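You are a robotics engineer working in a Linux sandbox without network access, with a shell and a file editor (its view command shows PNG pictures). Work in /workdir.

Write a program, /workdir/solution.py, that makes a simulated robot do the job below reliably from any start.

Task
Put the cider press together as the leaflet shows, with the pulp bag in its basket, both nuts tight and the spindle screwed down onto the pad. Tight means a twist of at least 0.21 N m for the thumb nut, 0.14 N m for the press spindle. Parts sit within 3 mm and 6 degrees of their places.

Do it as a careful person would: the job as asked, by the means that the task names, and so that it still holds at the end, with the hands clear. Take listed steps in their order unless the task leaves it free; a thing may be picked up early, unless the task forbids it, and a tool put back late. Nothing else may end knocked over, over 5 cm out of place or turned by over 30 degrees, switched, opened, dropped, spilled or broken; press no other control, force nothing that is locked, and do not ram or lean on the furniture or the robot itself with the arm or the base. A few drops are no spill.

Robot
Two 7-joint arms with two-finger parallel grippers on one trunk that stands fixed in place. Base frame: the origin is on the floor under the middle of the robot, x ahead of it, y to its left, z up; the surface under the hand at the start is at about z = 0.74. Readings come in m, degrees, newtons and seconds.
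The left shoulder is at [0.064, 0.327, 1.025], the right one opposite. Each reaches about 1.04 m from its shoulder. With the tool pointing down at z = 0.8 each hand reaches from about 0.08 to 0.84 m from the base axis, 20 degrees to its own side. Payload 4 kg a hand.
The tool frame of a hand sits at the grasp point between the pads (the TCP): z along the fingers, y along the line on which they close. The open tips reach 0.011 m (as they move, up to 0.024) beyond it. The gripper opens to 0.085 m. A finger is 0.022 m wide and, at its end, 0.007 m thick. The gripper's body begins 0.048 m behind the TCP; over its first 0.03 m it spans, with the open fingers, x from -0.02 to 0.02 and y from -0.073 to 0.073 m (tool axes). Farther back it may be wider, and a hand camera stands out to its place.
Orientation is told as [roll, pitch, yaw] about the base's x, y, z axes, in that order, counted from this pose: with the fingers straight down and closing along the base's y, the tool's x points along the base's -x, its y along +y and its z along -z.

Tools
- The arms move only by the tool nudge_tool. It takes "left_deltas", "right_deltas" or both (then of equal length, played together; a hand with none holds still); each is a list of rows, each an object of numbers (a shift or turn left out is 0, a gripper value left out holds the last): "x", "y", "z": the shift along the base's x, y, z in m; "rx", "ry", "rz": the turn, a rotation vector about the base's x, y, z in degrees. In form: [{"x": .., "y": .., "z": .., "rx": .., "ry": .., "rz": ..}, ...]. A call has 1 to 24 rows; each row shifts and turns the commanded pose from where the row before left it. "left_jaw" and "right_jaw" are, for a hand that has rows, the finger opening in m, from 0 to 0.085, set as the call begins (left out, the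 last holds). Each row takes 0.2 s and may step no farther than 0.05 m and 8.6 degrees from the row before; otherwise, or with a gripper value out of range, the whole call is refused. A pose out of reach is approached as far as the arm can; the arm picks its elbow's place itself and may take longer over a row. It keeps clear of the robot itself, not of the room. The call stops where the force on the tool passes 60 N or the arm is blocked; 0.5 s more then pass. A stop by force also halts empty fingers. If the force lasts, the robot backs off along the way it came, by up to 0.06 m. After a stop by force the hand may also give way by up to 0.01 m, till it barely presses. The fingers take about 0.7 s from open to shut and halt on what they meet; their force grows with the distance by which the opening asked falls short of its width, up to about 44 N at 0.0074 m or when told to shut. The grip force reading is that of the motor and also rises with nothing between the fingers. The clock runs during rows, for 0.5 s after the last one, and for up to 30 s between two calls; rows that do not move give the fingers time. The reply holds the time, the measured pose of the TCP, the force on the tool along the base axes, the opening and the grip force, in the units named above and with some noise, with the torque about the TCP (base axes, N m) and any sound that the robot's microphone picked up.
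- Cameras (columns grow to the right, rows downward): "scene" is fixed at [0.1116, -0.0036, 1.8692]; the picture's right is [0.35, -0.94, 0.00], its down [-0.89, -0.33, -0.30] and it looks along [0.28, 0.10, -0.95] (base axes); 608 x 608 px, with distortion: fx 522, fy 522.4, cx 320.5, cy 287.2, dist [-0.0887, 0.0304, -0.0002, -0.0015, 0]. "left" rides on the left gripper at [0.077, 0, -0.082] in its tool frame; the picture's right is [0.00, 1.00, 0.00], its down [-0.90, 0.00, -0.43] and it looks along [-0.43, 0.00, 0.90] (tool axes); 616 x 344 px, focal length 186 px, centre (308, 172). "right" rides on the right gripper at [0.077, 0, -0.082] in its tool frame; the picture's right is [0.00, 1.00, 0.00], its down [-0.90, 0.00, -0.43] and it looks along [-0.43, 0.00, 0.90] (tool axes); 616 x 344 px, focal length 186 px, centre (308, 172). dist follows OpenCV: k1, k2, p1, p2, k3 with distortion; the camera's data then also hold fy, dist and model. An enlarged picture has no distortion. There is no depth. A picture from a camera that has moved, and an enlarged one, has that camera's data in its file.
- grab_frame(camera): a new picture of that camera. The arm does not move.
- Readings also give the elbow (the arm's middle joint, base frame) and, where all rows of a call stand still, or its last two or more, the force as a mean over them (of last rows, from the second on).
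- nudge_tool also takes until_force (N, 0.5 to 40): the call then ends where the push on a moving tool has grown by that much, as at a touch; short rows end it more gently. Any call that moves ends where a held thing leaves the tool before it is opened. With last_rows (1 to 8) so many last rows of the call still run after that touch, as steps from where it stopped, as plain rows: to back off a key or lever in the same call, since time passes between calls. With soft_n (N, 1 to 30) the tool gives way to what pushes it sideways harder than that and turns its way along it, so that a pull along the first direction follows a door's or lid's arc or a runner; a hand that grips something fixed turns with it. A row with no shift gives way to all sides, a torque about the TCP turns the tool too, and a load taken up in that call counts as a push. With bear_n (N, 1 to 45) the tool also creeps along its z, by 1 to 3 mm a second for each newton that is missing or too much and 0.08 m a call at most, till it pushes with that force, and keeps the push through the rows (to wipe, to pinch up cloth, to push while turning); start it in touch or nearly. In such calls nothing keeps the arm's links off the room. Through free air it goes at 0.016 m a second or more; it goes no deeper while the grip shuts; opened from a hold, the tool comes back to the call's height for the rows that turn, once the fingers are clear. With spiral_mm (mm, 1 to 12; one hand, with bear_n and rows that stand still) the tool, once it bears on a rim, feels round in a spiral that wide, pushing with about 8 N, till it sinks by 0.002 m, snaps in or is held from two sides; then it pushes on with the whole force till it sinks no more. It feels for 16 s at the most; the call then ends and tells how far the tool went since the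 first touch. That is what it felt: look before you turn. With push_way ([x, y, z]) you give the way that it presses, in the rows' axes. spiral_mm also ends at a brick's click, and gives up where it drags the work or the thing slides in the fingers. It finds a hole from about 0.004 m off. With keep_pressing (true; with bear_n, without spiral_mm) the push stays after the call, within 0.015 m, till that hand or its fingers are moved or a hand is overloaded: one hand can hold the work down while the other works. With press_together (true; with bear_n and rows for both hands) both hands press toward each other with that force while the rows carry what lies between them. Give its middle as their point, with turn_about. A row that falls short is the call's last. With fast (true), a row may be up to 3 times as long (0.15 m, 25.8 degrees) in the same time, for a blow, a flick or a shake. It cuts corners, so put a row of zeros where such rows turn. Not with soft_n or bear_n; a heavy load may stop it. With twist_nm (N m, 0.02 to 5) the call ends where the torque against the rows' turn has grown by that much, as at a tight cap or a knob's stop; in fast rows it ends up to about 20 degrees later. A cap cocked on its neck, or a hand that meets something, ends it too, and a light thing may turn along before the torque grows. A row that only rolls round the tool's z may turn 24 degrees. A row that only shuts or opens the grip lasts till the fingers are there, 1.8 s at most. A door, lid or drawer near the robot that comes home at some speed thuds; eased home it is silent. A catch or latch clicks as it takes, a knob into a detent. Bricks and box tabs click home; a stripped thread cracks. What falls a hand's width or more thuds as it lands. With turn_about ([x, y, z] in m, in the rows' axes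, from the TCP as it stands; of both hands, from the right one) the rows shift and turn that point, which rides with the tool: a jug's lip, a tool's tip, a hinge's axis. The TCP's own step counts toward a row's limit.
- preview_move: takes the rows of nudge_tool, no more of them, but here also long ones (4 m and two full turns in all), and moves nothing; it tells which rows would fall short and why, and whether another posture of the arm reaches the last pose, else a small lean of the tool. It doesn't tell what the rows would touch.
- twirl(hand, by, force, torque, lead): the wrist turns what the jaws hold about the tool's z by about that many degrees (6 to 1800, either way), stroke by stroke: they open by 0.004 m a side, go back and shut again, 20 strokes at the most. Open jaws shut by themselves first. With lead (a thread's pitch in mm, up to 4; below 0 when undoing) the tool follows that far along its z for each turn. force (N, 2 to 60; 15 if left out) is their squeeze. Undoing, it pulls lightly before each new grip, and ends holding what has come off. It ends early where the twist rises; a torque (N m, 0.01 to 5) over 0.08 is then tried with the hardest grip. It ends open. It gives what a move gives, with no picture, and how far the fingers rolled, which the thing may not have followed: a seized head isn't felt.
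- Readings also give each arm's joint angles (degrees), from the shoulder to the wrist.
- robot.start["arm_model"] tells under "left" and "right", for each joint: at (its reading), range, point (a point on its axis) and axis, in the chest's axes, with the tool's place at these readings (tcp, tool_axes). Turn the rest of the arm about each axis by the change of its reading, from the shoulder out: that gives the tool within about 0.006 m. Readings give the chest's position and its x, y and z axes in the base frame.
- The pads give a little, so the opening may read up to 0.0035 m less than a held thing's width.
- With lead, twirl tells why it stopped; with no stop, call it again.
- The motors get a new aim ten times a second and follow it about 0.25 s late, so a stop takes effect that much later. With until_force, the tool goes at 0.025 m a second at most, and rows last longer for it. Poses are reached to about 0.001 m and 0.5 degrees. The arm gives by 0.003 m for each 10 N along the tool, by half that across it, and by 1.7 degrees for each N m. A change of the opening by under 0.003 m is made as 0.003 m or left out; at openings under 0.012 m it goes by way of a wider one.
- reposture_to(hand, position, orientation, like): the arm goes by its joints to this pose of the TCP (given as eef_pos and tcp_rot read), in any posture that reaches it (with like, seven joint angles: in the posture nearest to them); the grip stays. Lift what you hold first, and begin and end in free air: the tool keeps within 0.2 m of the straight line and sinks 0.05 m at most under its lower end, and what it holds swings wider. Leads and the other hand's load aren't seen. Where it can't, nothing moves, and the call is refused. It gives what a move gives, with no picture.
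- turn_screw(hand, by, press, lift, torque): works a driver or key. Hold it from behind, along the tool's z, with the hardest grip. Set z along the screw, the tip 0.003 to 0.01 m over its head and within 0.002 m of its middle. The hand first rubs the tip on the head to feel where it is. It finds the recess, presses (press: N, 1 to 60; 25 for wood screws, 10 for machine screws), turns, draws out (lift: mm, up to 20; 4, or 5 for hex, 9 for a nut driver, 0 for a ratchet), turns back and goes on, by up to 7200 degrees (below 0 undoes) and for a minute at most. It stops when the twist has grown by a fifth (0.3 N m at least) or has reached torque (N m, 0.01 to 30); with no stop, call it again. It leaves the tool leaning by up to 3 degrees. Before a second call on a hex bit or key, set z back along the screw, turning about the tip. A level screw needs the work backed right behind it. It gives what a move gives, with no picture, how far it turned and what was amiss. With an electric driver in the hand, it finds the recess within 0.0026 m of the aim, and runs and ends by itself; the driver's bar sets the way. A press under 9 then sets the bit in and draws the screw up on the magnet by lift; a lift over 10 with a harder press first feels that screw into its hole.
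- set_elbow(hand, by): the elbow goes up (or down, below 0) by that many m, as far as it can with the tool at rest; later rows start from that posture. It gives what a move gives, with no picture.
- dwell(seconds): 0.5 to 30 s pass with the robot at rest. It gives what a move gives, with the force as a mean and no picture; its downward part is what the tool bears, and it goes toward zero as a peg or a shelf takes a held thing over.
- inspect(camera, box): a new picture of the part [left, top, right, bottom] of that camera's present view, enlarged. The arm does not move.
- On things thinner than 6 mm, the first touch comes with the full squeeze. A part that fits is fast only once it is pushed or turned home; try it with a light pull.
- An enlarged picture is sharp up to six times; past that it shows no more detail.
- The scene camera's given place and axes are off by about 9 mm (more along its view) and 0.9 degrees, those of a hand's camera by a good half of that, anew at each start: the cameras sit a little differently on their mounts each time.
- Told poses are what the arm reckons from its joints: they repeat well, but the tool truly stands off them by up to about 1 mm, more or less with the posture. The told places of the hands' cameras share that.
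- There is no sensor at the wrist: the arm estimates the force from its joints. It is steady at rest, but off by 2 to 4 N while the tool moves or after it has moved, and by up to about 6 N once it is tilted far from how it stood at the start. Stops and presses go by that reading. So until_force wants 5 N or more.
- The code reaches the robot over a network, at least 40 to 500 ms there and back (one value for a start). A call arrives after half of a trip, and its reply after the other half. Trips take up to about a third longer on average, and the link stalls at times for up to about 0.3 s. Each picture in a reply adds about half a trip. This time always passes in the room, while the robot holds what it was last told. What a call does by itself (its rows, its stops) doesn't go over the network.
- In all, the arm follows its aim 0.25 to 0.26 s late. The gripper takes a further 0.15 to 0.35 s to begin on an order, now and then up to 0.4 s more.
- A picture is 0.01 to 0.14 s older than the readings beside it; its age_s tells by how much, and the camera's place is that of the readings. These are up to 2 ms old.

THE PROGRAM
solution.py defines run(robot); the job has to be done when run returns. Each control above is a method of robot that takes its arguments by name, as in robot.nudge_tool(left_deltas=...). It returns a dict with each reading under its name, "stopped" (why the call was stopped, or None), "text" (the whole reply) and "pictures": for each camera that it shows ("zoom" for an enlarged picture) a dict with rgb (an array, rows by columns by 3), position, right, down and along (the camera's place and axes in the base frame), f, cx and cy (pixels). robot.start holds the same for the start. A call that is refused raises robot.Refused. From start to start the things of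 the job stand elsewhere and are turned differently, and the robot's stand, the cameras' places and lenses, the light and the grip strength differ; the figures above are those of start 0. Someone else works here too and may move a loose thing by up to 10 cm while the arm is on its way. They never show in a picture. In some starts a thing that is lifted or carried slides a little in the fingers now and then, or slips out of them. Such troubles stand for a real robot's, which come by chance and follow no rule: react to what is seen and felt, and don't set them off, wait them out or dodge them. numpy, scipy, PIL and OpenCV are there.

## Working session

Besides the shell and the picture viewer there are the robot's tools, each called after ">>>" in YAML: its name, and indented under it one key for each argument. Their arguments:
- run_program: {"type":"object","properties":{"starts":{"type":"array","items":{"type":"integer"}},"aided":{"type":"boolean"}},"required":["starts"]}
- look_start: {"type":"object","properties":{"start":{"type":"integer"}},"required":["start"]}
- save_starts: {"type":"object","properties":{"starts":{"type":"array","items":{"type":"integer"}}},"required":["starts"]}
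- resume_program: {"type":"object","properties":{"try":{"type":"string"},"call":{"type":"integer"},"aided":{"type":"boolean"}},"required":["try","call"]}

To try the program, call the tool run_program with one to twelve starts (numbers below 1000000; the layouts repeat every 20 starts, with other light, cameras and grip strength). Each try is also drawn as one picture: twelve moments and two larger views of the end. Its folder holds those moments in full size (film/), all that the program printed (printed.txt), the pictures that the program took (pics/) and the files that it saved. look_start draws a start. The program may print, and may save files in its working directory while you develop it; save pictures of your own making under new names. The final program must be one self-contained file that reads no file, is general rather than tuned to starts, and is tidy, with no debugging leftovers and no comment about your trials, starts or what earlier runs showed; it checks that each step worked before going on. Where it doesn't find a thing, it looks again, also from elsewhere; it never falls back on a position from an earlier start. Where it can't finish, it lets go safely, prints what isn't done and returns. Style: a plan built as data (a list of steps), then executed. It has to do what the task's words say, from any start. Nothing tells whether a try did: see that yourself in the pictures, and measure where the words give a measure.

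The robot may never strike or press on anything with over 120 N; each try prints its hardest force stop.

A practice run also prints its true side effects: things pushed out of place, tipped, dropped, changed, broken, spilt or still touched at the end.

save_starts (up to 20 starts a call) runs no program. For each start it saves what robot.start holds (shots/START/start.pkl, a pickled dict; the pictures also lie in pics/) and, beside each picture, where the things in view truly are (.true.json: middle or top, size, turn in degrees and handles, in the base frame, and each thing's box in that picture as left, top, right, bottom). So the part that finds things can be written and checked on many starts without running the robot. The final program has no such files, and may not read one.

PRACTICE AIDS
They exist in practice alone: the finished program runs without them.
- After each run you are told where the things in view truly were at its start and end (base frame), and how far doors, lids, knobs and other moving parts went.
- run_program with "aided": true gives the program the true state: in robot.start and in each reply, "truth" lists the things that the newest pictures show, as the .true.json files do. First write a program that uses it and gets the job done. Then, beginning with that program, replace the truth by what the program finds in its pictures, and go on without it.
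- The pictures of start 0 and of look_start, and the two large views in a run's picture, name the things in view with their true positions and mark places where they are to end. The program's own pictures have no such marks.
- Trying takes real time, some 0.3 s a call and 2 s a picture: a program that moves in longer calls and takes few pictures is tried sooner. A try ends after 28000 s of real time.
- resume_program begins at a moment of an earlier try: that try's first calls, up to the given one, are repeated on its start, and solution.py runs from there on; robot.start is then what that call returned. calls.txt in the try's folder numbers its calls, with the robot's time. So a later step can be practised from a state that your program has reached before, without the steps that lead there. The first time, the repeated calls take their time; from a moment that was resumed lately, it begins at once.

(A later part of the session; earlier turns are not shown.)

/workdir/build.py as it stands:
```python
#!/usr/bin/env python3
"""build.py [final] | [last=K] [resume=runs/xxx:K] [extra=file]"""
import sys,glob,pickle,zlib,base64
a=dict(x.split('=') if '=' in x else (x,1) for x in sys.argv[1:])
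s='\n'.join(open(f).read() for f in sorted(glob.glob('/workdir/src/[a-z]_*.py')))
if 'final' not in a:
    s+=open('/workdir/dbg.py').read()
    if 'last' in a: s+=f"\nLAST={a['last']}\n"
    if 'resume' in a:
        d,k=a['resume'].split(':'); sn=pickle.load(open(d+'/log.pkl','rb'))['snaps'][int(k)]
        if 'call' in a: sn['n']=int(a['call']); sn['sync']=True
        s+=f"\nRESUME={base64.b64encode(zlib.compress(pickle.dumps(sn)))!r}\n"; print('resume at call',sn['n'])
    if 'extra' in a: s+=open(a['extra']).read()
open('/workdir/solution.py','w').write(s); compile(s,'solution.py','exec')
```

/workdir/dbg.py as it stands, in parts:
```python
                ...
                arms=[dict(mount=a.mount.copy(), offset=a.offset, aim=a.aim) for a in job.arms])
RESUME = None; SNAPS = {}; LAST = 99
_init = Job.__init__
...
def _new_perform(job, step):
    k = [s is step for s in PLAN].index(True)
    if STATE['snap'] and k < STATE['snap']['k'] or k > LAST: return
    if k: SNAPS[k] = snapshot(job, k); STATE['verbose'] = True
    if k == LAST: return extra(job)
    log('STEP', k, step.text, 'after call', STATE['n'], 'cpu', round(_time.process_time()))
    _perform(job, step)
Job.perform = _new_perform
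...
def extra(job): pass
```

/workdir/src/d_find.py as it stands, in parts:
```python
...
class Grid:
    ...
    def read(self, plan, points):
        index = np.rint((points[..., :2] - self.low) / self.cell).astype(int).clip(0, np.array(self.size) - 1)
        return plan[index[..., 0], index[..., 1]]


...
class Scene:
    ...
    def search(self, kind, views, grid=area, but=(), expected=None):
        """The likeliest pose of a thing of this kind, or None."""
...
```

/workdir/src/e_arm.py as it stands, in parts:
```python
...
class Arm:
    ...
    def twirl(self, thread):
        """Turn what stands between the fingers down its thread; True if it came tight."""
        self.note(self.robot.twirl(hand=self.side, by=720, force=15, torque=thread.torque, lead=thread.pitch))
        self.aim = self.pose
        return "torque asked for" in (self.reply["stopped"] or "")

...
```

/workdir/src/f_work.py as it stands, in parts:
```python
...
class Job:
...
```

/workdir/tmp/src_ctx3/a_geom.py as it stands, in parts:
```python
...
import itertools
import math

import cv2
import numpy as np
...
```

```bash
cd /workdir; ./L 022_start4 260
```

```text
STEP 15 start the first thumb nut on its thread after call 330 cpu 1
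CHOOSE thumb nut right (0, 0, 14) yaw -165 lean 0 final 0.1s
   refine thumb nut [0.5 0.1 0.  0.  0.  0. ] 0.67
   refine thumb nut [0.5 0.1 0.  0.  0.  0. ] 0.67
LOCATE thumb nut [0.5 0.1 0.  0.  0.  0. ] true-est [193.5 103.7   0. ] yaw 0.0 tilt 0 c [0.62, -0.306, 0.747] 0.1s
HOLD [ 0.4 -0.1 -1.1  0.1 -2.6  0.1] true-est [ 342.  -263.4 -197.4] yaw -0.2 tilt 0 c [0.62, -0.306, 0.747] PRIOR true-est [ 341.8 -263.5 -196.3] yaw -0.3
   refine press base [-0.7 -0.6  0.   0.   0.   0.2] 0.79
#350 nudge_ r deltas=6r[0.0,0.0,-14.0,0.0,0.0,0.0] until_force=10 t=510.0 p=[279.2 -41.6 946.4] e=[0.1 -0.5 5.7][-0.4 0.3 -0.2] F=[1 0 -1] Tz=0.09 w=26.9 q7=120 STOP=stopped in row 6 (right hand): felt
LOWER True [-0.6  0.   1.2]
#351 nudge_ r deltas=12r[-0.6,-1.2,0.0,0.0,0.0,-90.0] bear_n=5 t=513.0 p=[278.8 -42.9 945.7] e=[0.2 -0.1 -0.7][0.1 0. -0.1] F=[1 -5 4] Tz=0.23 w=26.9 q7=43
#352 nudge_ r deltas=12r[-1.2,0.6,0.0,-0.0,-0.0,-90.0] bear_n=5 t=515.9 p=[277.8 -42.3 945.5] e=[0.4 -0.1 -0.2][-0.1 0.2 -0.3] F=[-1 -4 6] Tz=-0.07 w=26.9 q7=-47
#353 nudge_ r deltas=12r[0.6,1.2,0.0,0.0,-0.0,-90.0] bear_n=5 t=518.9 p=[278.2 -41.3 945.2] e=[0.2 -0.3 -0.3][-0. 0.2 -0.1] F=[0 -3 5] Tz=0.07 w=26.9 q7=-132
#355 nudge_ r deltas=9r[0.0,0.0,8.0,0.0,0.0,0.0] until_force=7 t=521.2 p=[278.3 -41.3 945.2] e=[0.3 -0.3 -10. ][-0.1 0.3 -0. ] F=[0 -1 -1] Tz=0.06 w=26.9 q7=-132 STOP=stopped in row 5 (right hand): felt
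THREAD True [-0.4 -0.1 -0. ]
STEP 16 tighten the first thumb nut after call 357 cpu 1
#360 nudge_ r deltas=23r[0.0,0.0,-45.2,-0.0,-0.0,0.0] until_force=6 t=530.9 p=[278.4 -41.6 956.5] e=[-0.1 0.4 11. ][-0.1 -0. 0.1] F=[0 0 0] Tz=-0.01 w=0.0 q7=-129 STOP=stopped in row 20 (right hand): felt
TOUCH 6.5
#367 twirl r by=720 force=15 torque=0.4 lead=1.25 t=597.0 p=[278.5 -42. 943.2] e=[0.1 0.3 -2.8][0.1 -0.3 -0.3] F=[0 1 0] Tz=0.11 w=40.6 q7=-128 STOP= fingers rolled: 720.0 | strokes: 5
#371 nudge_ r deltas=13r[0.0,0.0,-24.0,0.0,-0.0,0.0] until_force=6 t=602.7 p=[278.5 -41.3 953.9] e=[0. 0.7 11.8][-0.1 0.1 0. ] F=[0 0 0] Tz=0.11 w=0.0 q7=-129 STOP=stopped in row 10 (right hand): felt
TOUCH 3.9
#377 twirl r by=720 force=15 torque=0.4 lead=1.25 t=667.3 p=[278.2 -42. 941.5] e=[-0.3 0. -1.1][0.5 -0.8 -0.3] F=[1 -1 0] Tz=0.15 w=40.6 q7=-129 STOP= fingers rolled: 720.0 | strokes: 5
#381 nudge_ r deltas=13r[0.0,0.0,-24.0,-0.0,0.0,0.0] until_force=6 t=673.1 p=[277.8 -41.1 951.8] e=[-0.7 0.9 11.4][0. 0.2 0. ] F=[0 0 0] Tz=0.18 w=0.0 q7=-129 STOP=stopped in row 10 (right hand): felt
TOUCH 1.8
#386 twirl r by=720 force=15 torque=0.4 lead=1.25 t=731.0 p=[278. -42.1 940.3] e=[-0.6 -0.4 -1.1][-1. -0.6 118.4] F=[2 1 0] Tz=0.0 w=40.6 q7=-19 STOP=the twist at the wrist rose to the torque asked for fingers rolled: 468.0 | strokes: 5 | stopped: the twist at
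#390 nudge_ r deltas=13r[0.0,0.0,-24.0,0.0,-0.0,0.0] until_force=6 t=736.7 p=[278.3 -42.3 950.1] e=[-0.2 -0.3 10.9][-0. -0.1 -0.1] F=[1 1 1] Tz=0.04 w=0.0 q7=-18 STOP=stopped in row 10 (right hand): felt
TOUCH 0.1
STEP 17 start the second thumb nut on its thread after call 392 cpu 2
CHOOSE thumb nut right (0, 0, 14) yaw -150 lean 0 final 0.0s
   refine thumb nut [0.8 1.  0.  0.  0.  0. ] 0.65
   refine thumb nut [0.8 1.  0.  0.  0.  0. ] 0.65
LOCATE thumb nut [0.8 1.  0.  0.  0.  0. ] true-est [-0.  -0.9  0. ] yaw 0.0 tilt 0 c [0.62, -0.306, 0.747] 0.1s
HOLD [ 0.2 -0.1 -1.5  0.3 -0.7  0.1] true-est [ 0.1 -1.8 -1.1] yaw 0.2 tilt 0 c [0.516, -0.049, 0.945] PRIOR true-est [-0.1 -1.9  0.4] yaw 0.0
   refine press base [ 0.7  0.7  0.   0.   0.  -0.5] 0.83
#410 nudge_ r deltas=6r[0.0,0.0,-14.0,0.0,0.0,0.0] until_force=10 t=760.4 p=[514.8 -48.4 946.8] e=[0.6 0.1 7.3][0.3 -0.2 0.1] F=[0 1 1] Tz=-0.16 w=28.2 q7=112 STOP=stopped in row 6 (right hand): felt
LOWER True [0.  0.3 1.4]
#411 nudge_ r deltas=12r[-0.3,-0.1,0.0,-0.0,-0.0,-90.0] bear_n=5 t=763.4 p=[514.3 -48.5 946.4] e=[-0.2 -0. -0.4][0.1 0.4 -0.1] F=[1 0 4] Tz=0.13 w=28.2 q7=32
#412 nudge_ r deltas=12r[-0.1,0.3,0.0,0.0,0.0,-90.0] bear_n=5 t=766.5 p=[514.5 -48.2 946. ] e=[0.1 -0.1 -0.4][0.6 -0.2 0. ] F=[0 2 6] Tz=-0.06 w=26.9 q7=-48
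#413 nudge_ r deltas=12r[0.3,0.1,0.0,0.0,-0.0,-90.0] bear_n=5 t=769.5 p=[514.2 -48.4 945.6] e=[-0.5 -0.3 -0.4][0.1 -0.5 0.1] F=[-2 0 4] Tz=-0.3 w=26.9 q7=-127
#415 nudge_ r deltas=9r[0.0,0.0,8.0,0.0,0.0,0.0] until_force=7 t=772.0 p=[514.2 -48.4 945.6] e=[-0.5 -0.3 -10. ][0.1 -0.5 0.2] F=[-1 1 -2] Tz=-0.34 w=26.9 q7=-127 STOP=stopped in row 5 (right hand): felt
THREAD True [-0.2  0.3  0.2]
STEP 18 tighten the second thumb nut after call 417 cpu 2
#420 nudge_ r deltas=23r[0.0,0.0,-45.4,-0.0,-0.0,0.0] until_force=6 t=781.4 p=[515. -48.5 956.5] e=[0.5 -0.2 10.8][-0.1 0.2 0.1] F=[0 0 0] Tz=0.06 w=0.0 q7=-127 STOP=stopped in row 21 (right hand): felt
TOUCH 6.5
#428 twirl r by=720 force=15 torque=0.4 lead=1.25 t=847.9 p=[514.4 -47.8 943.6] e=[-0.4 0.3 -1.7][0.1 -0.8 0.1] F=[0 2 1] Tz=-0.05 w=40.6 q7=-124 STOP= fingers rolled: 720.0 | strokes: 5
#432 nudge_ r deltas=13r[0.0,0.0,-24.0,-0.0,0.0,0.0] until_force=6 t=853.6 p=[514.7 -47.8 954. ] e=[0.2 0.5 11.5][-0.1 0. 0. ] F=[-2 0 0] Tz=0.02 w=0.0 q7=-124 STOP=stopped in row 10 (right hand): felt
TOUCH 4.0
#438 twirl r by=720 force=15 torque=0.4 lead=1.25 t=919.4 p=[514.6 -48. 942.1] e=[0. 0.2 -1.6][-0.4 0.8 -0.1] F=[2 1 0] Tz=-0.02 w=40.6 q7=-125 STOP= fingers rolled: 720.0 | strokes: 5
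#442 nudge_ r deltas=13r[0.0,0.0,-24.0,-0.0,-0.0,0.0] until_force=6 t=925.2 p=[514.1 -48.5 951.6] e=[-0.4 -0.2 10.6][-0.2 -0.2 0. ] F=[1 1 2] Tz=0.11 w=0.0 q7=-125 STOP=stopped in row 11 (right hand): felt
TOUCH 1.6
#446 twirl r by=720 force=15 torque=0.4 lead=1.25 t=980.0 p=[514.6 -48.2 939.6] e=[0.1 0.1 -1.1][0.2 -0.4 82.2] F=[2 0 2] Tz=0.11 w=40.6 q7=-51 STOP=the twist at the wrist rose to the torque asked for fingers rolled: 433.0 | strokes: 5 | stopped: the twist at 
#450 nudge_ r deltas=13r[0.0,0.0,-24.0,-0.0,0.0,0.0] until_force=6 t=985.7 p=[514.7 -48.4 949.8] e=[0.2 -0.1 11.3][-0.1 0. -0. ] F=[-1 0 1] Tz=0.06 w=0.0 q7=-52 STOP=stopped in row 10 (right hand): felt
TOUCH -0.2
STEP 19 start the spindle on its thread after call 452 cpu 3
CHOOSE spindle left (0, 0, 48) yaw 171 lean 0 ('stage', ([0.2983, 0.1763, 0.7444])) 1.2s
   refine spindle [ 6.1  1.2  0.8  1.6 -4.2  6.5] 0.68
   refine spindle [-2.6  1.8 -1.6  1.2  2.7  5.9] 0.7
LOCATE spindle [ 6.4  2.7  0.8  3.  -4.7 11.8]  0.5s
HOLD [-0.6 -0.   0.4  1.   1.9 -0.3]  PRIOR 
#474 nudge_ l deltas=5r[0.0,0.0,-11.0,0.0,0.0,0.0] until_force=10 t=1018.9 p=[346.4 172.5 766.1] e=[0.1 -0.4 6.8][0.3 -0.2 0.1] F=[-1 0 0] Tz=0.23 w=11.5 q7=-11 STOP=stopped in row 5 (left hand): felt
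LOWER True [ 0.2 -0.3  0.1]
CHOOSE spindle left (0, 0, 32) yaw -9 lean 45 ('stage', ([0.5687, 0.2751, 0.75  ])) 0.1s
   refine spindle [ 1.4  0.5  0.3  2.2 -1.5  0.9] 0.62
   refine spindle [-3.9 -0.6  0.7  0.1  5.5 -0.9] 0.61
   refine spindle [-3.9 -3.7 -0.   0.   0.   1.6] 0.38
   refine spindle [-1.  -4.9  0.   0.   0.   4.2] 0.37
   refine spindle [ 3.6  4.5  0.   0.   0.  -0.8] 0.35
LOCATE spindle [ 1.8 -0.3  0.3  1.9 -1.9  5. ]  0.6s
HOLD [ 1.4 -0.2 -1.1  0.5 -1.9 -0.1]  PRIOR 
#500 nudge_ l deltas=12r[0.0,0.0,-28.0,0.0,0.0,0.0] until_force=10 t=1055.9 p=[577.3 261.4 799.4] e=[-0.1 -0.1 2.5][0.3 0.2 0. ] F=[-1 -1 3] Tz=0.18 w=11.5 q7=21
LOWER True [ 0.2 -0.4 -4.2]
CHOOSE spindle left (0, 0, 85) yaw -131 lean 0 final 0.1s
   refine spindle [-1.1  0.  -0.  -0.  -0.   2. ] 0.68
LOCATE spindle [-0.2  0.6  0.  -0.  -0.   2. ]  0.8s
HOLD [-0.1  0.2  0.2  0.3 -0.3 -0.1]  PRIOR 
   refine press base [-0.4  1.3  0.   0.   0.   0.2] 0.67
   refine cross beam [ 0.1 -0.1  0.   0.   0.   0.1] 0.77
#522 nudge_ l deltas=7r[0.0,0.0,-17.0,0.0,0.0,0.0] until_force=10 t=1082.5 p=[396.9 -47.4 1000.3] e=[-0.2 -1.1 6.8][-0.4 -0.1 -0.2] F=[-1 0 0] Tz=0.18 w=25.0 q7=-135 STOP=stopped in row 7 (left hand): felt
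LOWER True [ 0.2 -1.   1.3]
#523 nudge_ l deltas=12r[0.3,0.4,0.0,-0.0,0.0,-90.0] bear_n=5 t=1085.5 p=[396.7 -46.8 999.5] e=[-0.5 0.2 -0.8][-0.1 -0.4 0.2] F=[0 -1 3] Tz=0.28 w=25.0 q7=-53
#524 nudge_ l deltas=12r[0.4,-0.3,0.0,0.0,-0.0,-90.0] bear_n=5 t=1088.5 p=[397.6 -46.7 998.5] e=[-0.1 0.6 -1. ][-0.2 -0.2 0.4] F=[1 -1 3] Tz=0.22 w=25.0 q7=27
#525 nudge_ l deltas=12r[-0.3,-0.4,0.0,-0.0,-0.0,-90.0] bear_n=5 t=1091.5 p=[397.6 -47.3 997.2] e=[0.3 0.4 -1.3][-0.2 -0.1 0.2] F=[1 0 5] Tz=0.21 w=25.0 q7=107
#527 nudge_ l deltas=8r[0.0,0.0,8.0,0.0,0.0,0.0] until_force=7 t=1094.0 p=[397.6 -47.3 997.2] e=[0.3 0.4 -10. ][-0.2 -0.1 0.2] F=[2 -2 -2] Tz=0.2 w=25.0 q7=107 STOP=stopped in row 6 (left hand): felt
THREAD True [ 0.2 -0.8 -1.8]
STEP 20 tighten the spindle after call 529 cpu 7
#532 nudge_ l deltas=24r[0.0,0.0,-47.7,-0.0,0.0,0.0] until_force=6 t=1103.5 p=[398.2 -46.8 1014.1] e=[1. 0.3 11.9][0.5 0.1 -0. ] F=[0 1 1] Tz=0.26 w=0.0 q7=109 STOP=stopped in row 20 (left hand): felt
TOUCH 17.0
#536 twirl l by=720 force=15 torque=0.3 lead=4 t=1177.4 p=[397.7 -47. 1006.8] e=[0.5 0.1 -2.4][0.6 1. 106.8] F=[-1 -1 0] Tz=0.33 w=0.0 q7=26 STOP=the grip shut on nothing fingers rolled: 659.0 | strokes: 5 | stopped: the grip shut on nothing
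#540 nudge_ l deltas=13r[0.0,0.0,-24.0,0.0,-0.0,0.0] until_force=6 t=1182.8 p=[396.9 -47.3 1006.6] e=[-0.3 -0.2 6.9][0.1 -0.1 0. ] F=[0 0 0] Tz=0.18 w=0.0 q7=25 STOP=stopped in row 13 (left hand): felt
TOUCH 9.5
#545 twirl l by=720 force=15 torque=0.3 lead=4 t=1248.4 p=[397.4 -47.2 994.9] e=[0.4 0.2 -7.2][-0.7 0.2 -0.7] F=[0 0 -1] Tz=0.16 w=37.1 q7=28 STOP= fingers rolled: 720.0 | strokes: 6
#549 nudge_ l deltas=12r[0.0,0.0,-24.0,0.0,-0.0,0.0] until_force=6 t=1254.0 p=[397. -47. 998.5] e=[-0.2 0.1 10.7][-0. -0. 0.] F=[0 1 0] Tz=0.17 w=0.0 q7=28 STOP=stopped in row 9 (left hand): felt
TOUCH 1.4
#555 twirl l by=720 force=15 torque=0.3 lead=4 t=1276.2 p=[397.1 -47.3 992.9] e=[-0.1 0. -0.5][-0.2 0.3 -81.2] F=[0 0 -1] Tz=0.01 w=37.1 q7=100 STOP=the twist at the wrist rose to the torque asked for fingers rolled: 122.0 | strokes: 3 | stopped: the twist at 
#559 nudge_ l deltas=12r[0.0,0.0,-24.0,0.0,0.0,0.0] until_force=6 t=1281.5 p=[397.2 -46.8 997.3] e=[-0. 0.3 11.5][0.1 0.1 0. ] F=[-1 0 1] Tz=0.15 w=0.0 q7=100 STOP=stopped in row 9 (left hand): felt
TOUCH 0.2
STEP 21 take the hands away after call 561 cpu 8
PRINT The press is put together.
```

```bash
cd /workdir; for d in runs/008* runs/009* runs/010* runs/011* runs/012* runs/013*; do echo $d $(stat -c %y $d/solution.py | cut -c12-19) $(stat -c %y $d/calls.txt | cut -c12-19) $(stat -c %y $d/film.png | cut -c12-19) $(tail -1 $d/calls.txt); done; ls src; nproc
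```

```text
runs/008_start1 11:08:51 00:00:00 00:00:00 28 58.9 s nudge_tool
runs/008_start10 11:09:30 00:00:00 00:00:00 30 62.7 s nudge_tool
runs/008_start2 11:08:51 00:00:00 00:00:00 30 53.9 s nudge_tool
runs/008_start3 11:08:50 00:00:00 00:00:00 30 53.4 s nudge_tool
runs/008_start4 11:09:08 00:00:00 00:00:00 32 54.6 s nudge_tool
runs/008_start5 11:08:48 00:00:00 00:00:00 32 56.5 s nudge_tool
runs/008_start6 11:09:10 00:00:00 00:00:00 26 43.9 s nudge_tool
runs/008_start7 11:09:29 00:00:00 00:00:00 28 58.6 s nudge_tool
runs/008_start8 11:09:11 00:00:00 00:00:00 28 52.6 s nudge_tool
runs/008_start9 11:09:11 00:00:00 00:00:00 32 56.8 s nudge_tool
runs/009_start2 11:12:38 00:00:00 00:00:00 17 35.0 s inspect
runs/009_start5 11:12:33 00:00:00 00:00:00 18 29.4 s inspect
runs/009_start7 11:12:38 00:00:00 00:00:00 16 31.8 s inspect
runs/009_start8 11:12:38 00:00:00 00:00:00 4 9.7 s inspect
runs/010_start4 11:36:10 00:00:00 00:00:00 110 206.8 s nudge_tool
runs/011_start4 11:42:30 00:00:00 00:00:00 337 582.2 s nudge_tool
runs/012_start4 11:56:02 00:00:00 00:00:00 330 486.1 s inspect
runs/013_start4 12:02:50 00:00:00 00:00:00 358 542.8 s inspect
a_geom.py
b_parts.py
c_view.py
d_find.py
e_arm.py
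f_work.py
g_plan.py
z_main.py
2
```

View /workdir/runs/022_start4/film.png

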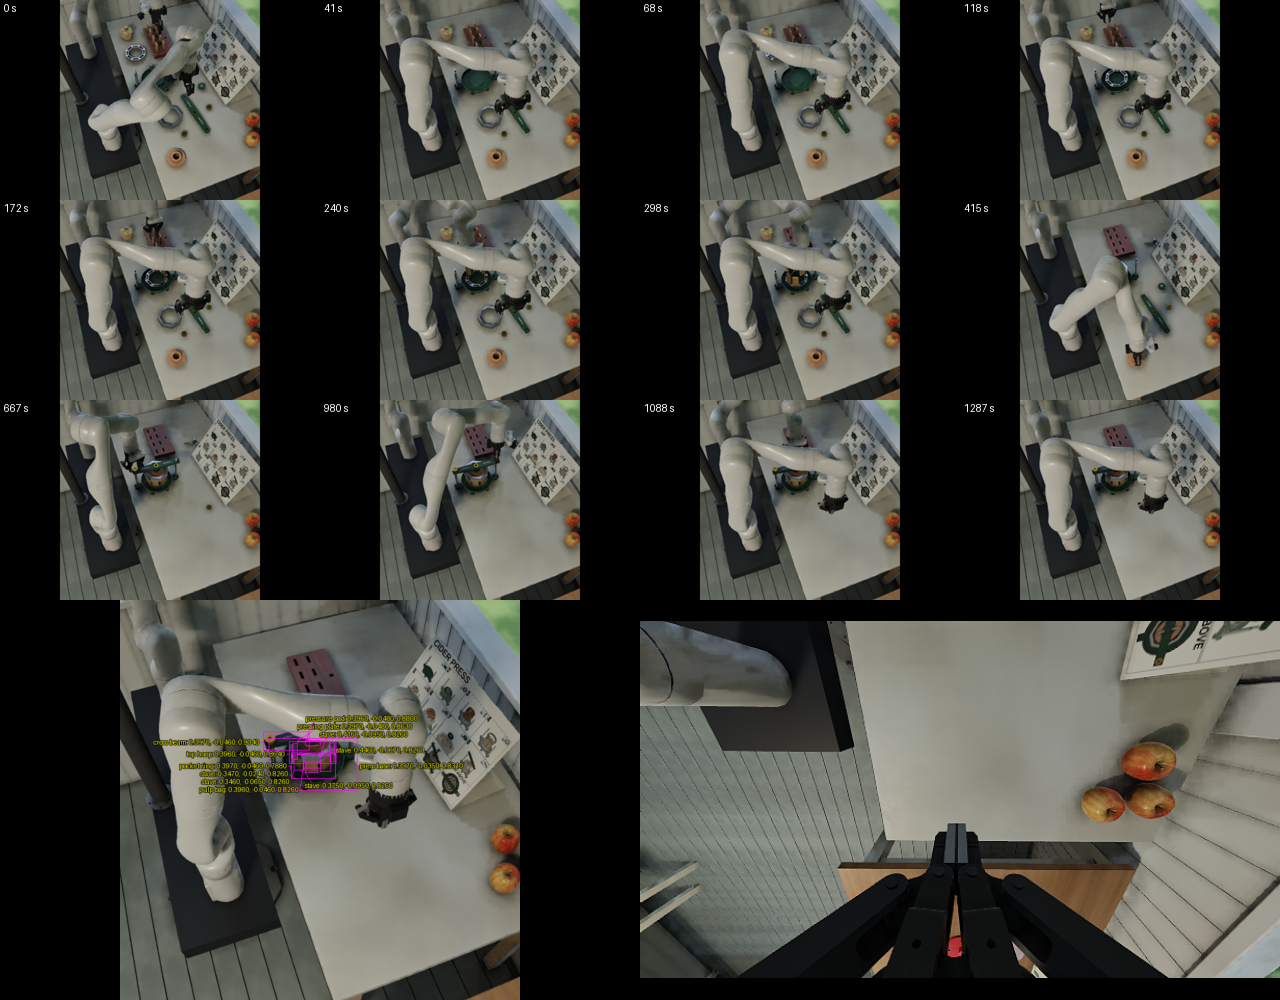

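```bash
cd /workdir
cat > ed.py <<'EOF'
def sub(path, old, new, count=1):
    path = path if '/' in path or path.endswith('.py') else [f for f in __import__('glob').glob('/workdir/src/' + path + '_*.py')][0]
    s = open(path).read()
    assert old in s, (path, old)
    open(path, 'w').write(s.replace(old, new, count))
EOF
./py - <<'EOF'
from ed import sub
sub('e', '''        """Turn what stands between the fingers down its thread; True if it came tight."""''', '''        """Turn what stands between the fingers down its thread; True if it was tight from the outset."""''')
sub('e', '''        return "torque asked for" in (self.reply["stopped"] or "")''', '''        rolled = float(re.search(r"fingers rolled: ([-\\d.]+)", self.reply["text"]).group(1))
        return "torque asked for" in (self.reply["stopped"] or "") and rolled < 45''')
sub('a', "import math\n", "import math\nimport re\n")
sub('dbg.py', "    if k == LAST: return extra(job)\n", "    if k == LAST: return extra(job)\n    if SKIP and step.action is Job.tighten: return\n")
sub('dbg.py', "LAST = 99", "LAST = 99; SKIP = False")
sub('build.py', "    if 'resume' in a:", "    if 'skip' in a: s+='\\nSKIP=True\\n'\n    if 'resume' in a:")
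EOF
./build.py skip
```

```text
(no output)
```

>>> run_program:
  starts: [0,1,2,3,5,6,7,8]
  aided: true

```text
start 0: the program ran to its end; ended at 1078 s after 713 calls; force stops 0; side effects: cp nut is still touched; picture: runs/023_start0/film.png
truly, at the start (base frame, m): press base middle [0.413, 0.1, 0.831], turned -90.0 degrees; pocket ring middle [0.286, 0.373, 0.752], turned -76.0 degrees; stave middle [0.481, 0.507, 0.792], turned -104.0 degrees; stave middle [0.465, 0.444, 0.792], turned -104.0 degrees; stave middle [0.449, 0.38, 0.792], turned -104.0 degrees; stave middle [0.432, 0.316, 0.792], turned -104.0 degrees; stave middle [0.525, 0.496, 0.792], turned -104.0 degrees; stave middle [0.509, 0.432, 0.792], turned -104.0 degrees; stave middle [0.492, 0.368, 0.792], turned -104.0 degrees; stave middle [0.476, 0.305, 0.792], turned -104.0 degrees; top hoop middle [0.364, -0.138, 0.75], turned -96.0 degrees; pulp bag middle [0.273, 0.518, 0.784], turned 0.0 degrees; pressing plate middle [0.43, -0.383, 0.755], turned 52.0 degrees; pressure pad middle [0.256, 0.187, 0.748], turned -144.0 degrees; cross beam middle [0.571, -0.203, 0.748], turned -84.0 degrees; thumb nut middle [0.297, -0.275, 0.747], turned -77.0 degrees
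truly, at the end (base frame, m): press base middle [0.413, 0.1, 0.831], turned -90.0 degrees; pocket ring middle [0.424, 0.1, 0.788], turned -90.0 degrees; stave middle [0.474, 0.12, 0.826], turned 113.0 degrees; stave middle [0.445, 0.15, 0.826], turned 158.0 degrees; stave middle [0.403, 0.149, 0.826], turned 23.0 degrees; stave middle [0.374, 0.121, 0.826], turned 68.0 degrees; stave middle [0.374, 0.08, 0.826], turned 113.0 degrees; stave middle [0.403, 0.05, 0.826], turned 158.0 degrees; stave middle [0.444, 0.05, 0.826], turned 23.0 degrees; stave middle [0.474, 0.08, 0.826], turned 68.0 degrees; top hoop middle [0.425, 0.1, 0.864], turned -90.0 degrees; pulp bag middle [0.425, 0.1, 0.826], turned -75.0 degrees; pressing plate middle [0.423, 0.1, 0.863], turned 115.0 degrees; pressure pad middle [0.423, 0.1, 0.88], turned -140.0 degrees; cross beam middle [0.425, 0.101, 0.904], turned -90.0 degrees; thumb nut middle [0.297, -0.275, 0.747], turned -77.0 degrees
stand stave 3 in its pocket: the stave does not go into its place
stand stave 3 in its pocket: the stave does not go into its place
start the first thumb nut on its thread: the thumb nut does not go into its place
start the first thumb nut on its thread: the thumb nut does not go into its place
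start the first thumb nut on its thread: the thumb nut does not go into its place
start the first thumb nut on its thread: the thumb nut does not go into its place
Stopped: the thumb nut does not go into its place. Not done: start the first thumb nut on its thread; tighten the first thumb nut; start the second thumb nut on its thread; tighten the second thumb nut; start the spindle on its thread; tighten the spindle; take the hands away

start 1: the program ran to its end; ended at 845 s after 545 calls; force stops 0; side effects: none; picture: runs/023_start1/film.png
truly, at the start (base frame, m): press base middle [0.401, 0.096, 0.831], turned -90.0 degrees; pocket ring middle [0.238, 0.376, 0.752], turned 77.0 degrees; stave middle [0.42, 0.524, 0.792], turned -96.0 degrees; stave middle [0.413, 0.459, 0.792], turned -96.0 degrees; stave middle [0.406, 0.393, 0.792], turned -96.0 degrees; stave middle [0.398, 0.328, 0.792], turned -96.0 degrees; stave middle [0.465, 0.519, 0.792], turned -96.0 degrees; stave middle [0.458, 0.454, 0.792], turned -96.0 degrees; stave middle [0.45, 0.388, 0.792], turned -96.0 degrees; stave middle [0.443, 0.323, 0.792], turned -96.0 degrees; top hoop middle [0.326, -0.152, 0.75], turned -107.0 degrees; pulp bag middle [0.277, 0.621, 0.784], turned 48.0 degrees; pressing plate middle [0.299, -0.322, 0.755], turned -28.0 degrees; pressure pad middle [0.582, 0.214, 0.748], turned 46.0 degrees; cross beam middle [0.509, -0.253, 0.748], turned -97.0 degrees; thumb nut middle [0.542, 0.093, 0.747], turned 148.0 degrees
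truly, at the end (base frame, m): press base middle [0.401, 0.096, 0.831], turned -89.0 degrees; pocket ring middle [0.412, 0.095, 0.788], turned -1.0 degrees; stave middle [0.462, 0.075, 0.826], turned 67.0 degrees; stave middle [0.463, 0.115, 0.826], turned 112.0 degrees; stave middle [0.434, 0.145, 0.826], turned -23.0 degrees; stave middle [0.392, 0.145, 0.826], turned -158.0 degrees; stave middle [0.363, 0.117, 0.826], turned 66.0 degrees; stave middle [0.362, 0.075, 0.826], turned -68.0 degrees; stave middle [0.392, 0.046, 0.826], turned -23.0 degrees; stave middle [0.432, 0.045, 0.826], turned -158.0 degrees; top hoop middle [0.411, 0.096, 0.864], turned -91.0 degrees; pulp bag middle [0.412, 0.096, 0.826], turned -43.0 degrees; pressing plate middle [0.412, 0.096, 0.863], turned 17.0 degrees; pressure pad middle [0.412, 0.096, 0.88], turned 18.0 degrees; cross beam middle [0.413, 0.096, 0.904], turned -89.0 degrees; thumb nut middle [0.414, -0.022, 0.926], turned -21.0 degrees
start the spindle on its thread: the spindle slipped out of the fingers
start the spindle on its thread: the spindle is not to be found
start the spindle on its thread: there is no way to take the spindle
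start the spindle on its thread: there is no way to take the spindle
Stopped: there is no way to take the spindle. Not done: start the spindle on its thread; tighten the spindle; take the hands away

start 2: the program ran to its end; ended at 794 s after 542 calls; force stops 0; side effects: cp nut is still touched; picture: runs/023_start2/film.png
truly, at the start (base frame, m): press base middle [0.468, -0.018, 0.831], turned -10.0 degrees; pocket ring middle [0.371, 0.243, 0.752], turned -95.0 degrees; stave middle [0.579, 0.439, 0.792], turned -110.0 degrees; stave middle [0.556, 0.377, 0.792], turned -110.0 degrees; stave middle [0.534, 0.315, 0.792], turned -110.0 degrees; stave middle [0.512, 0.253, 0.792], turned -110.0 degrees; stave middle [0.621, 0.424, 0.792], turned -110.0 degrees; stave middle [0.599, 0.362, 0.792], turned -110.0 degrees; stave middle [0.577, 0.3, 0.792], turned -110.0 degrees; stave middle [0.554, 0.238, 0.792], turned -110.0 degrees; top hoop middle [0.412, -0.245, 0.75], turned -93.0 degrees; pulp bag middle [0.396, 0.433, 0.784], turned -26.0 degrees; pressing plate middle [0.363, -0.474, 0.755], turned -65.0 degrees; pressure pad middle [0.678, -0.006, 0.748], turned -82.0 degrees; cross beam middle [0.554, -0.414, 0.748], turned 101.0 degrees; thumb nut middle [0.773, -0.32, 0.747], turned 170.0 degrees
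truly, at the end (base frame, m): press base middle [0.468, -0.019, 0.831], turned -10.0 degrees; pocket ring middle [0.471, -0.007, 0.788], turned -146.0 degrees; stave middle [0.524, 0.005, 0.826], turned 101.0 degrees; stave middle [0.5, 0.038, 0.826], turned 147.0 degrees; stave middle [0.459, 0.046, 0.826], turned 12.0 degrees; stave middle [0.426, 0.023, 0.826], turned -123.0 degrees; stave middle [0.418, -0.018, 0.826], turned 103.0 degrees; stave middle [0.441, -0.051, 0.826], turned -33.0 degrees; stave middle [0.482, -0.059, 0.826], turned 12.0 degrees; stave middle [0.516, -0.036, 0.826], turned -123.0 degrees; top hoop middle [0.471, -0.007, 0.864], turned -55.0 degrees; pulp bag middle [0.471, -0.007, 0.826], turned -83.0 degrees; pressing plate middle [0.47, -0.009, 0.863], turned 0.0 degrees; pressure pad middle [0.469, -0.01, 0.88], turned -63.0 degrees; cross beam middle [0.47, -0.008, 0.904], turned -10.0 degrees; thumb nut middle [0.773, -0.32, 0.747], turned 170.0 degrees
put the pulp bag in the basket: the pulp bag slipped out of the fingers
start the first thumb nut on its thread: the thumb nut does not go into its place
start the first thumb nut on its thread: the thumb nut does not go into its place
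start the first thumb nut on its thread: the thumb nut does not go into its place
start the first thumb nut on its thread: the thumb nut does not go into its place
Stopped: the thumb nut does not go into its place. Not done: start the first thumb nut on its thread; tighten the first thumb nut; start the second thumb nut on its thread; tighten the second thumb nut; start the spindle on its thread; tighten the spindle; take the hands away

start 3: the program ran to its end; ended at 753 s after 468 calls; force stops 0; side effects: cp nut is still touched; picture: runs/023_start3/film.png
truly, at the start (base frame, m): press base middle [0.389, 0.109, 0.831], turned -171.0 degrees; pocket ring middle [0.295, 0.325, 0.752], turned -100.0 degrees; stave middle [0.474, 0.563, 0.792], turned -98.0 degrees; stave middle [0.465, 0.498, 0.792], turned -98.0 degrees; stave middle [0.456, 0.432, 0.792], turned -98.0 degrees; stave middle [0.447, 0.367, 0.792], turned -98.0 degrees; stave middle [0.519, 0.557, 0.792], turned -98.0 degrees; stave middle [0.509, 0.492, 0.792], turned -98.0 degrees; stave middle [0.5, 0.426, 0.792], turned -98.0 degrees; stave middle [0.491, 0.361, 0.792], turned -98.0 degrees; top hoop middle [0.338, -0.134, 0.75], turned -169.0 degrees; pulp bag middle [0.334, 0.503, 0.784], turned 76.0 degrees; pressing plate middle [0.405, -0.36, 0.755], turned 90.0 degrees; pressure pad middle [0.491, -0.1, 0.748], turned -90.0 degrees; cross beam middle [0.571, -0.188, 0.748], turned 82.0 degrees; thumb nut middle [0.624, 0.016, 0.747], turned 57.0 degrees
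truly, at the end (base frame, m): press base middle [0.389, 0.109, 0.831], turned -171.0 degrees; pocket ring middle [0.391, 0.098, 0.788], turned -126.0 degrees; stave middle [0.437, 0.125, 0.826], turned -59.0 degrees; stave middle [0.405, 0.15, 0.826], turned 166.0 degrees; stave middle [0.364, 0.144, 0.826], turned 31.0 degrees; stave middle [0.339, 0.111, 0.826], turned -104.0 degrees; stave middle [0.345, 0.07, 0.826], turned -59.0 degrees; stave middle [0.378, 0.046, 0.826], turned 166.0 degrees; stave middle [0.419, 0.052, 0.826], turned -149.0 degrees; stave middle [0.444, 0.085, 0.826], turned -104.0 degrees; top hoop middle [0.391, 0.098, 0.864], turned -171.0 degrees; pulp bag middle [0.391, 0.098, 0.826], turned 10.0 degrees; pressing plate middle [0.391, 0.096, 0.863], turned 158.0 degrees; pressure pad middle [0.391, 0.096, 0.88], turned -67.0 degrees; cross beam middle [0.391, 0.098, 0.904], turned 8.0 degrees; thumb nut middle [0.624, 0.016, 0.747], turned 57.0 degrees
set the pocket ring round the boss: the pocket ring slipped out of the fingers
set the top hoop on the staves: the top hoop slipped out of the fingers
start the first thumb nut on its thread: the thumb nut does not go into its place
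start the first thumb nut on its thread: the thumb nut cannot be brought to its place like this
start the first thumb nut on its thread: the thumb nut cannot be brought to its place like this
start the first thumb nut on its thread: the thumb nut cannot be brought to its place like this
Stopped: the thumb nut cannot be brought to its place like this. Not done: start the first thumb nut on its thread; tighten the first thumb nut; start the second thumb nut on its thread; tighten the second thumb nut; start the spindle on its thread; tighten the spindle; take the hands away

start 5: the program ran to its end; ended at 1122 s after 726 calls; force stops 0; side effects: none; picture: runs/023_start5/film.png
truly, at the start (base frame, m): press base middle [0.427, 0.003, 0.831], turned 177.0 degrees; pocket ring middle [0.299, 0.27, 0.752], turned 80.0 degrees; stave middle [0.433, 0.439, 0.792], turned -94.0 degrees; stave middle [0.429, 0.373, 0.792], turned -94.0 degrees; stave middle [0.424, 0.307, 0.792], turned -94.0 degrees; stave middle [0.42, 0.242, 0.792], turned -94.0 degrees; stave middle [0.478, 0.436, 0.792], turned -94.0 degrees; stave middle [0.474, 0.37, 0.792], turned -94.0 degrees; stave middle [0.469, 0.304, 0.792], turned -94.0 degrees; stave middle [0.465, 0.239, 0.792], turned -94.0 degrees; top hoop middle [0.327, -0.25, 0.75], turned -85.0 degrees; pulp bag middle [0.317, 0.452, 0.784], turned -118.0 degrees; pressing plate middle [0.388, -0.429, 0.755], turned -29.0 degrees; pressure pad middle [0.506, -0.228, 0.748], turned -180.0 degrees; cross beam middle [0.591, -0.306, 0.748], turned -176.0 degrees; thumb nut middle [0.632, -0.391, 0.747], turned -143.0 degrees
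truly, at the end (base frame, m): press base middle [0.427, 0.003, 0.831], turned 177.0 degrees; pocket ring middle [0.427, -0.008, 0.788], turned 43.0 degrees; stave middle [0.478, 0.01, 0.826], turned -70.0 degrees; stave middle [0.45, 0.042, 0.826], turned -25.0 degrees; stave middle [0.408, 0.044, 0.826], turned 20.0 degrees; stave middle [0.377, 0.015, 0.826], turned -115.0 degrees; stave middle [0.376, -0.027, 0.826], turned -70.0 degrees; stave middle [0.405, -0.055, 0.826], turned -25.0 degrees; stave middle [0.445, -0.057, 0.826], turned -160.0 degrees; stave middle [0.475, -0.03, 0.826], turned -115.0 degrees; top hoop middle [0.426, -0.003, 0.865], turned -48.0 degrees; pulp bag middle [0.427, -0.008, 0.826], turned -180.0 degrees; pressing plate middle [0.43, -0.002, 0.863], turned 27.0 degrees; pressure pad middle [0.43, -0.002, 0.88], turned -136.0 degrees; cross beam middle [0.426, -0.01, 0.904], turned 177.0 degrees; thumb nut middle [0.309, -0.004, 0.926], turned 124.0 degrees
start the first thumb nut on its thread: the thumb nut slipped out of the fingers
start the second thumb nut on its thread: the thumb nut slipped out of the fingers
start the second thumb nut on its thread: the thumb nut slipped out of the fingers
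start the second thumb nut on its thread: the thumb nut slipped out of the fingers
start the spindle on its thread: the spindle does not go into its place
start the spindle on its thread: the spindle does not go into its place
start the spindle on its thread: the spindle does not go into its place
start the spindle on its thread: the spindle slipped out of the fingers
Stopped: the spindle slipped out of the fingers. Not done: start the spindle on its thread; tighten the spindle; take the hands away

start 6: the program ran to its end; ended at 953 s after 631 calls; force stops 0; side effects: cp nut is still touched; picture: runs/023_start6/film.png
truly, at the start (base frame, m): press base middle [0.489, -0.04, 0.831], turned -94.0 degrees; pocket ring middle [0.369, 0.233, 0.752], turned 116.0 degrees; stave middle [0.505, 0.36, 0.792], turned -86.0 degrees; stave middle [0.51, 0.294, 0.792], turned -86.0 degrees; stave middle [0.514, 0.228, 0.792], turned -86.0 degrees; stave middle [0.518, 0.162, 0.792], turned -86.0 degrees; stave middle [0.55, 0.363, 0.792], turned -86.0 degrees; stave middle [0.554, 0.297, 0.792], turned -86.0 degrees; stave middle [0.559, 0.231, 0.792], turned -86.0 degrees; stave middle [0.563, 0.165, 0.792], turned -86.0 degrees; top hoop middle [0.442, -0.285, 0.75], turned -91.0 degrees; pulp bag middle [0.304, 0.393, 0.784], turned 90.0 degrees; pressing plate middle [0.384, -0.503, 0.755], turned 169.0 degrees; pressure pad middle [0.29, -0.063, 0.748], turned -162.0 degrees; cross beam middle [0.565, -0.335, 0.748], turned -88.0 degrees; thumb nut middle [0.7, -0.368, 0.747], turned -29.0 degrees
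truly, at the end (base frame, m): press base middle [0.489, -0.04, 0.831], turned -94.0 degrees; pocket ring middle [0.501, -0.041, 0.788], turned 86.0 degrees; stave middle [0.552, -0.024, 0.826], turned -71.0 degrees; stave middle [0.525, 0.007, 0.826], turned -27.0 degrees; stave middle [0.483, 0.01, 0.826], turned 19.0 degrees; stave middle [0.453, -0.017, 0.826], turned 64.0 degrees; stave middle [0.45, -0.058, 0.826], turned -71.0 degrees; stave middle [0.477, -0.089, 0.826], turned -26.0 degrees; stave middle [0.518, -0.092, 0.826], turned 19.0 degrees; stave middle [0.549, -0.065, 0.826], turned -116.0 degrees; top hoop middle [0.502, -0.04, 0.864], turned -49.0 degrees; pulp bag middle [0.5, -0.043, 0.826], turned 41.0 degrees; pressing plate middle [0.5, -0.043, 0.863], turned -138.0 degrees; pressure pad middle [0.5, -0.043, 0.88], turned 176.0 degrees; cross beam middle [0.501, -0.041, 0.904], turned -94.0 degrees; thumb nut middle [0.508, 0.071, 0.949], turned -115.0 degrees
start the second thumb nut on its thread: the thumb nut does not go into its place
start the second thumb nut on its thread: the thumb nut does not go into its place
start the second thumb nut on its thread: the thumb nut does not go into its place
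start the second thumb nut on its thread: the thumb nut does not go into its place
Stopped: the thumb nut does not go into its place. Not done: start the second thumb nut on its thread; tighten the second thumb nut; start the spindle on its thread; tighten the spindle; take the hands away

start 7: the program ran to its end; ended at 1055 s after 570 calls; force stops 0; side effects: none; picture: runs/023_start7/film.png
truly, at the start (base frame, m): press base middle [0.471, -0.012, 0.831], turned 19.0 degrees; pocket ring middle [0.372, 0.247, 0.752], turned -122.0 degrees; stave middle [0.529, 0.424, 0.792], turned -92.0 degrees; stave middle [0.527, 0.358, 0.792], turned -92.0 degrees; stave middle [0.525, 0.292, 0.792], turned -92.0 degrees; stave middle [0.523, 0.226, 0.792], turned -92.0 degrees; stave middle [0.574, 0.423, 0.792], turned -92.0 degrees; stave middle [0.572, 0.357, 0.792], turned -92.0 degrees; stave middle [0.57, 0.291, 0.792], turned -92.0 degrees; stave middle [0.568, 0.225, 0.792], turned -92.0 degrees; top hoop middle [0.359, -0.309, 0.75], turned 1.0 degrees; pulp bag middle [0.407, 0.46, 0.784], turned -45.0 degrees; pressing plate middle [0.321, -0.473, 0.755], turned 18.0 degrees; pressure pad middle [0.473, -0.345, 0.748], turned 175.0 degrees; cross beam middle [0.627, -0.332, 0.748], turned 44.0 degrees; thumb nut middle [0.44, -0.504, 0.747], turned -144.0 degrees
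truly, at the end (base frame, m): press base middle [0.471, -0.012, 0.831], turned 19.0 degrees; pocket ring middle [0.467, -0.001, 0.788], turned -117.0 degrees; stave middle [0.508, 0.034, 0.826], turned -49.0 degrees; stave middle [0.471, 0.053, 0.826], turned -5.0 degrees; stave middle [0.432, 0.039, 0.826], turned -139.0 degrees; stave middle [0.414, 0.003, 0.826], turned -95.0 degrees; stave middle [0.427, -0.036, 0.826], turned -49.0 degrees; stave middle [0.463, -0.055, 0.826], turned -4.0 degrees; stave middle [0.503, -0.042, 0.826], turned -140.0 degrees; stave middle [0.521, -0.006, 0.826], turned -95.0 degrees; top hoop middle [0.467, -0.001, 0.864], turned 18.0 degrees; pulp bag middle [0.468, -0.001, 0.826], turned -116.0 degrees; pressing plate middle [0.468, -0.003, 0.863], turned 80.0 degrees; pressure pad middle [0.468, -0.003, 0.88], turned -151.0 degrees; cross beam middle [0.468, -0.001, 0.904], turned 19.0 degrees; thumb nut middle [0.356, -0.039, 0.926], turned -109.0 degrees
start the second thumb nut on its thread: the thumb nut slipped out of the fingers
start the spindle on its thread: the spindle is not where it was
start the spindle on its thread: the spindle is not where it was
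start the spindle on its thread: the spindle is not where it was
start the spindle on its thread: the spindle is not where it was
Stopped: the spindle is not where it was. Not done: start the spindle on its thread; tighten the spindle; take the hands away

start 8: the program ran to its end; ended at 933 s after 584 calls; force stops 0; side effects: none; picture: runs/023_start8/film.png
truly, at the start (base frame, m): press base middle [0.479, 0.065, 0.831], turned 15.0 degrees; pocket ring middle [0.428, 0.301, 0.752], turned 13.0 degrees; stave middle [0.619, 0.455, 0.792], turned -86.0 degrees; stave middle [0.624, 0.39, 0.792], turned -86.0 degrees; stave middle [0.628, 0.324, 0.792], turned -86.0 degrees; stave middle [0.633, 0.258, 0.792], turned -86.0 degrees; stave middle [0.664, 0.458, 0.792], turned -86.0 degrees; stave middle [0.668, 0.393, 0.792], turned -86.0 degrees; stave middle [0.673, 0.327, 0.792], turned -86.0 degrees; stave middle [0.677, 0.261, 0.792], turned -86.0 degrees; top hoop middle [0.463, -0.181, 0.75], turned -168.0 degrees; pulp bag middle [0.421, 0.469, 0.784], turned 135.0 degrees; pressing plate middle [0.442, -0.378, 0.755], turned -173.0 degrees; pressure pad middle [0.556, -0.404, 0.748], turned -140.0 degrees; cross beam middle [0.643, -0.22, 0.748], turned -85.0 degrees; thumb nut middle [0.68, 0.081, 0.747], turned -119.0 degrees
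truly, at the end (base frame, m): press base middle [0.479, 0.064, 0.831], turned 15.0 degrees; pocket ring middle [0.476, 0.075, 0.788], turned -30.0 degrees; stave middle [0.529, 0.067, 0.826], turned -97.0 degrees; stave middle [0.519, 0.107, 0.826], turned -52.0 degrees; stave middle [0.483, 0.128, 0.826], turned -8.0 degrees; stave middle [0.443, 0.117, 0.826], turned -143.0 degrees; stave middle [0.423, 0.081, 0.826], turned -97.0 degrees; stave middle [0.433, 0.042, 0.826], turned -52.0 degrees; stave middle [0.469, 0.021, 0.826], turned -7.0 degrees; stave middle [0.509, 0.032, 0.826], turned -142.0 degrees; top hoop middle [0.475, 0.074, 0.864], turned -120.0 degrees; pulp bag middle [0.476, 0.074, 0.826], turned 75.0 degrees; pressing plate middle [0.476, 0.073, 0.863], turned -113.0 degrees; pressure pad middle [0.476, 0.073, 0.88], turned -80.0 degrees; cross beam middle [0.476, 0.075, 0.904], turned -165.0 degrees; thumb nut middle [0.59, 0.106, 0.926], turned 127.0 degrees
start the spindle on its thread: the spindle slipped out of the fingers
start the spindle on its thread: the spindle is not to be found
start the spindle on its thread: the fingers missed the spindle
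start the spindle on its thread: the spindle is not where it was
Stopped: the spindle is not where it was. Not done: start the spindle on its thread; tighten the spindle; take the hands away
```

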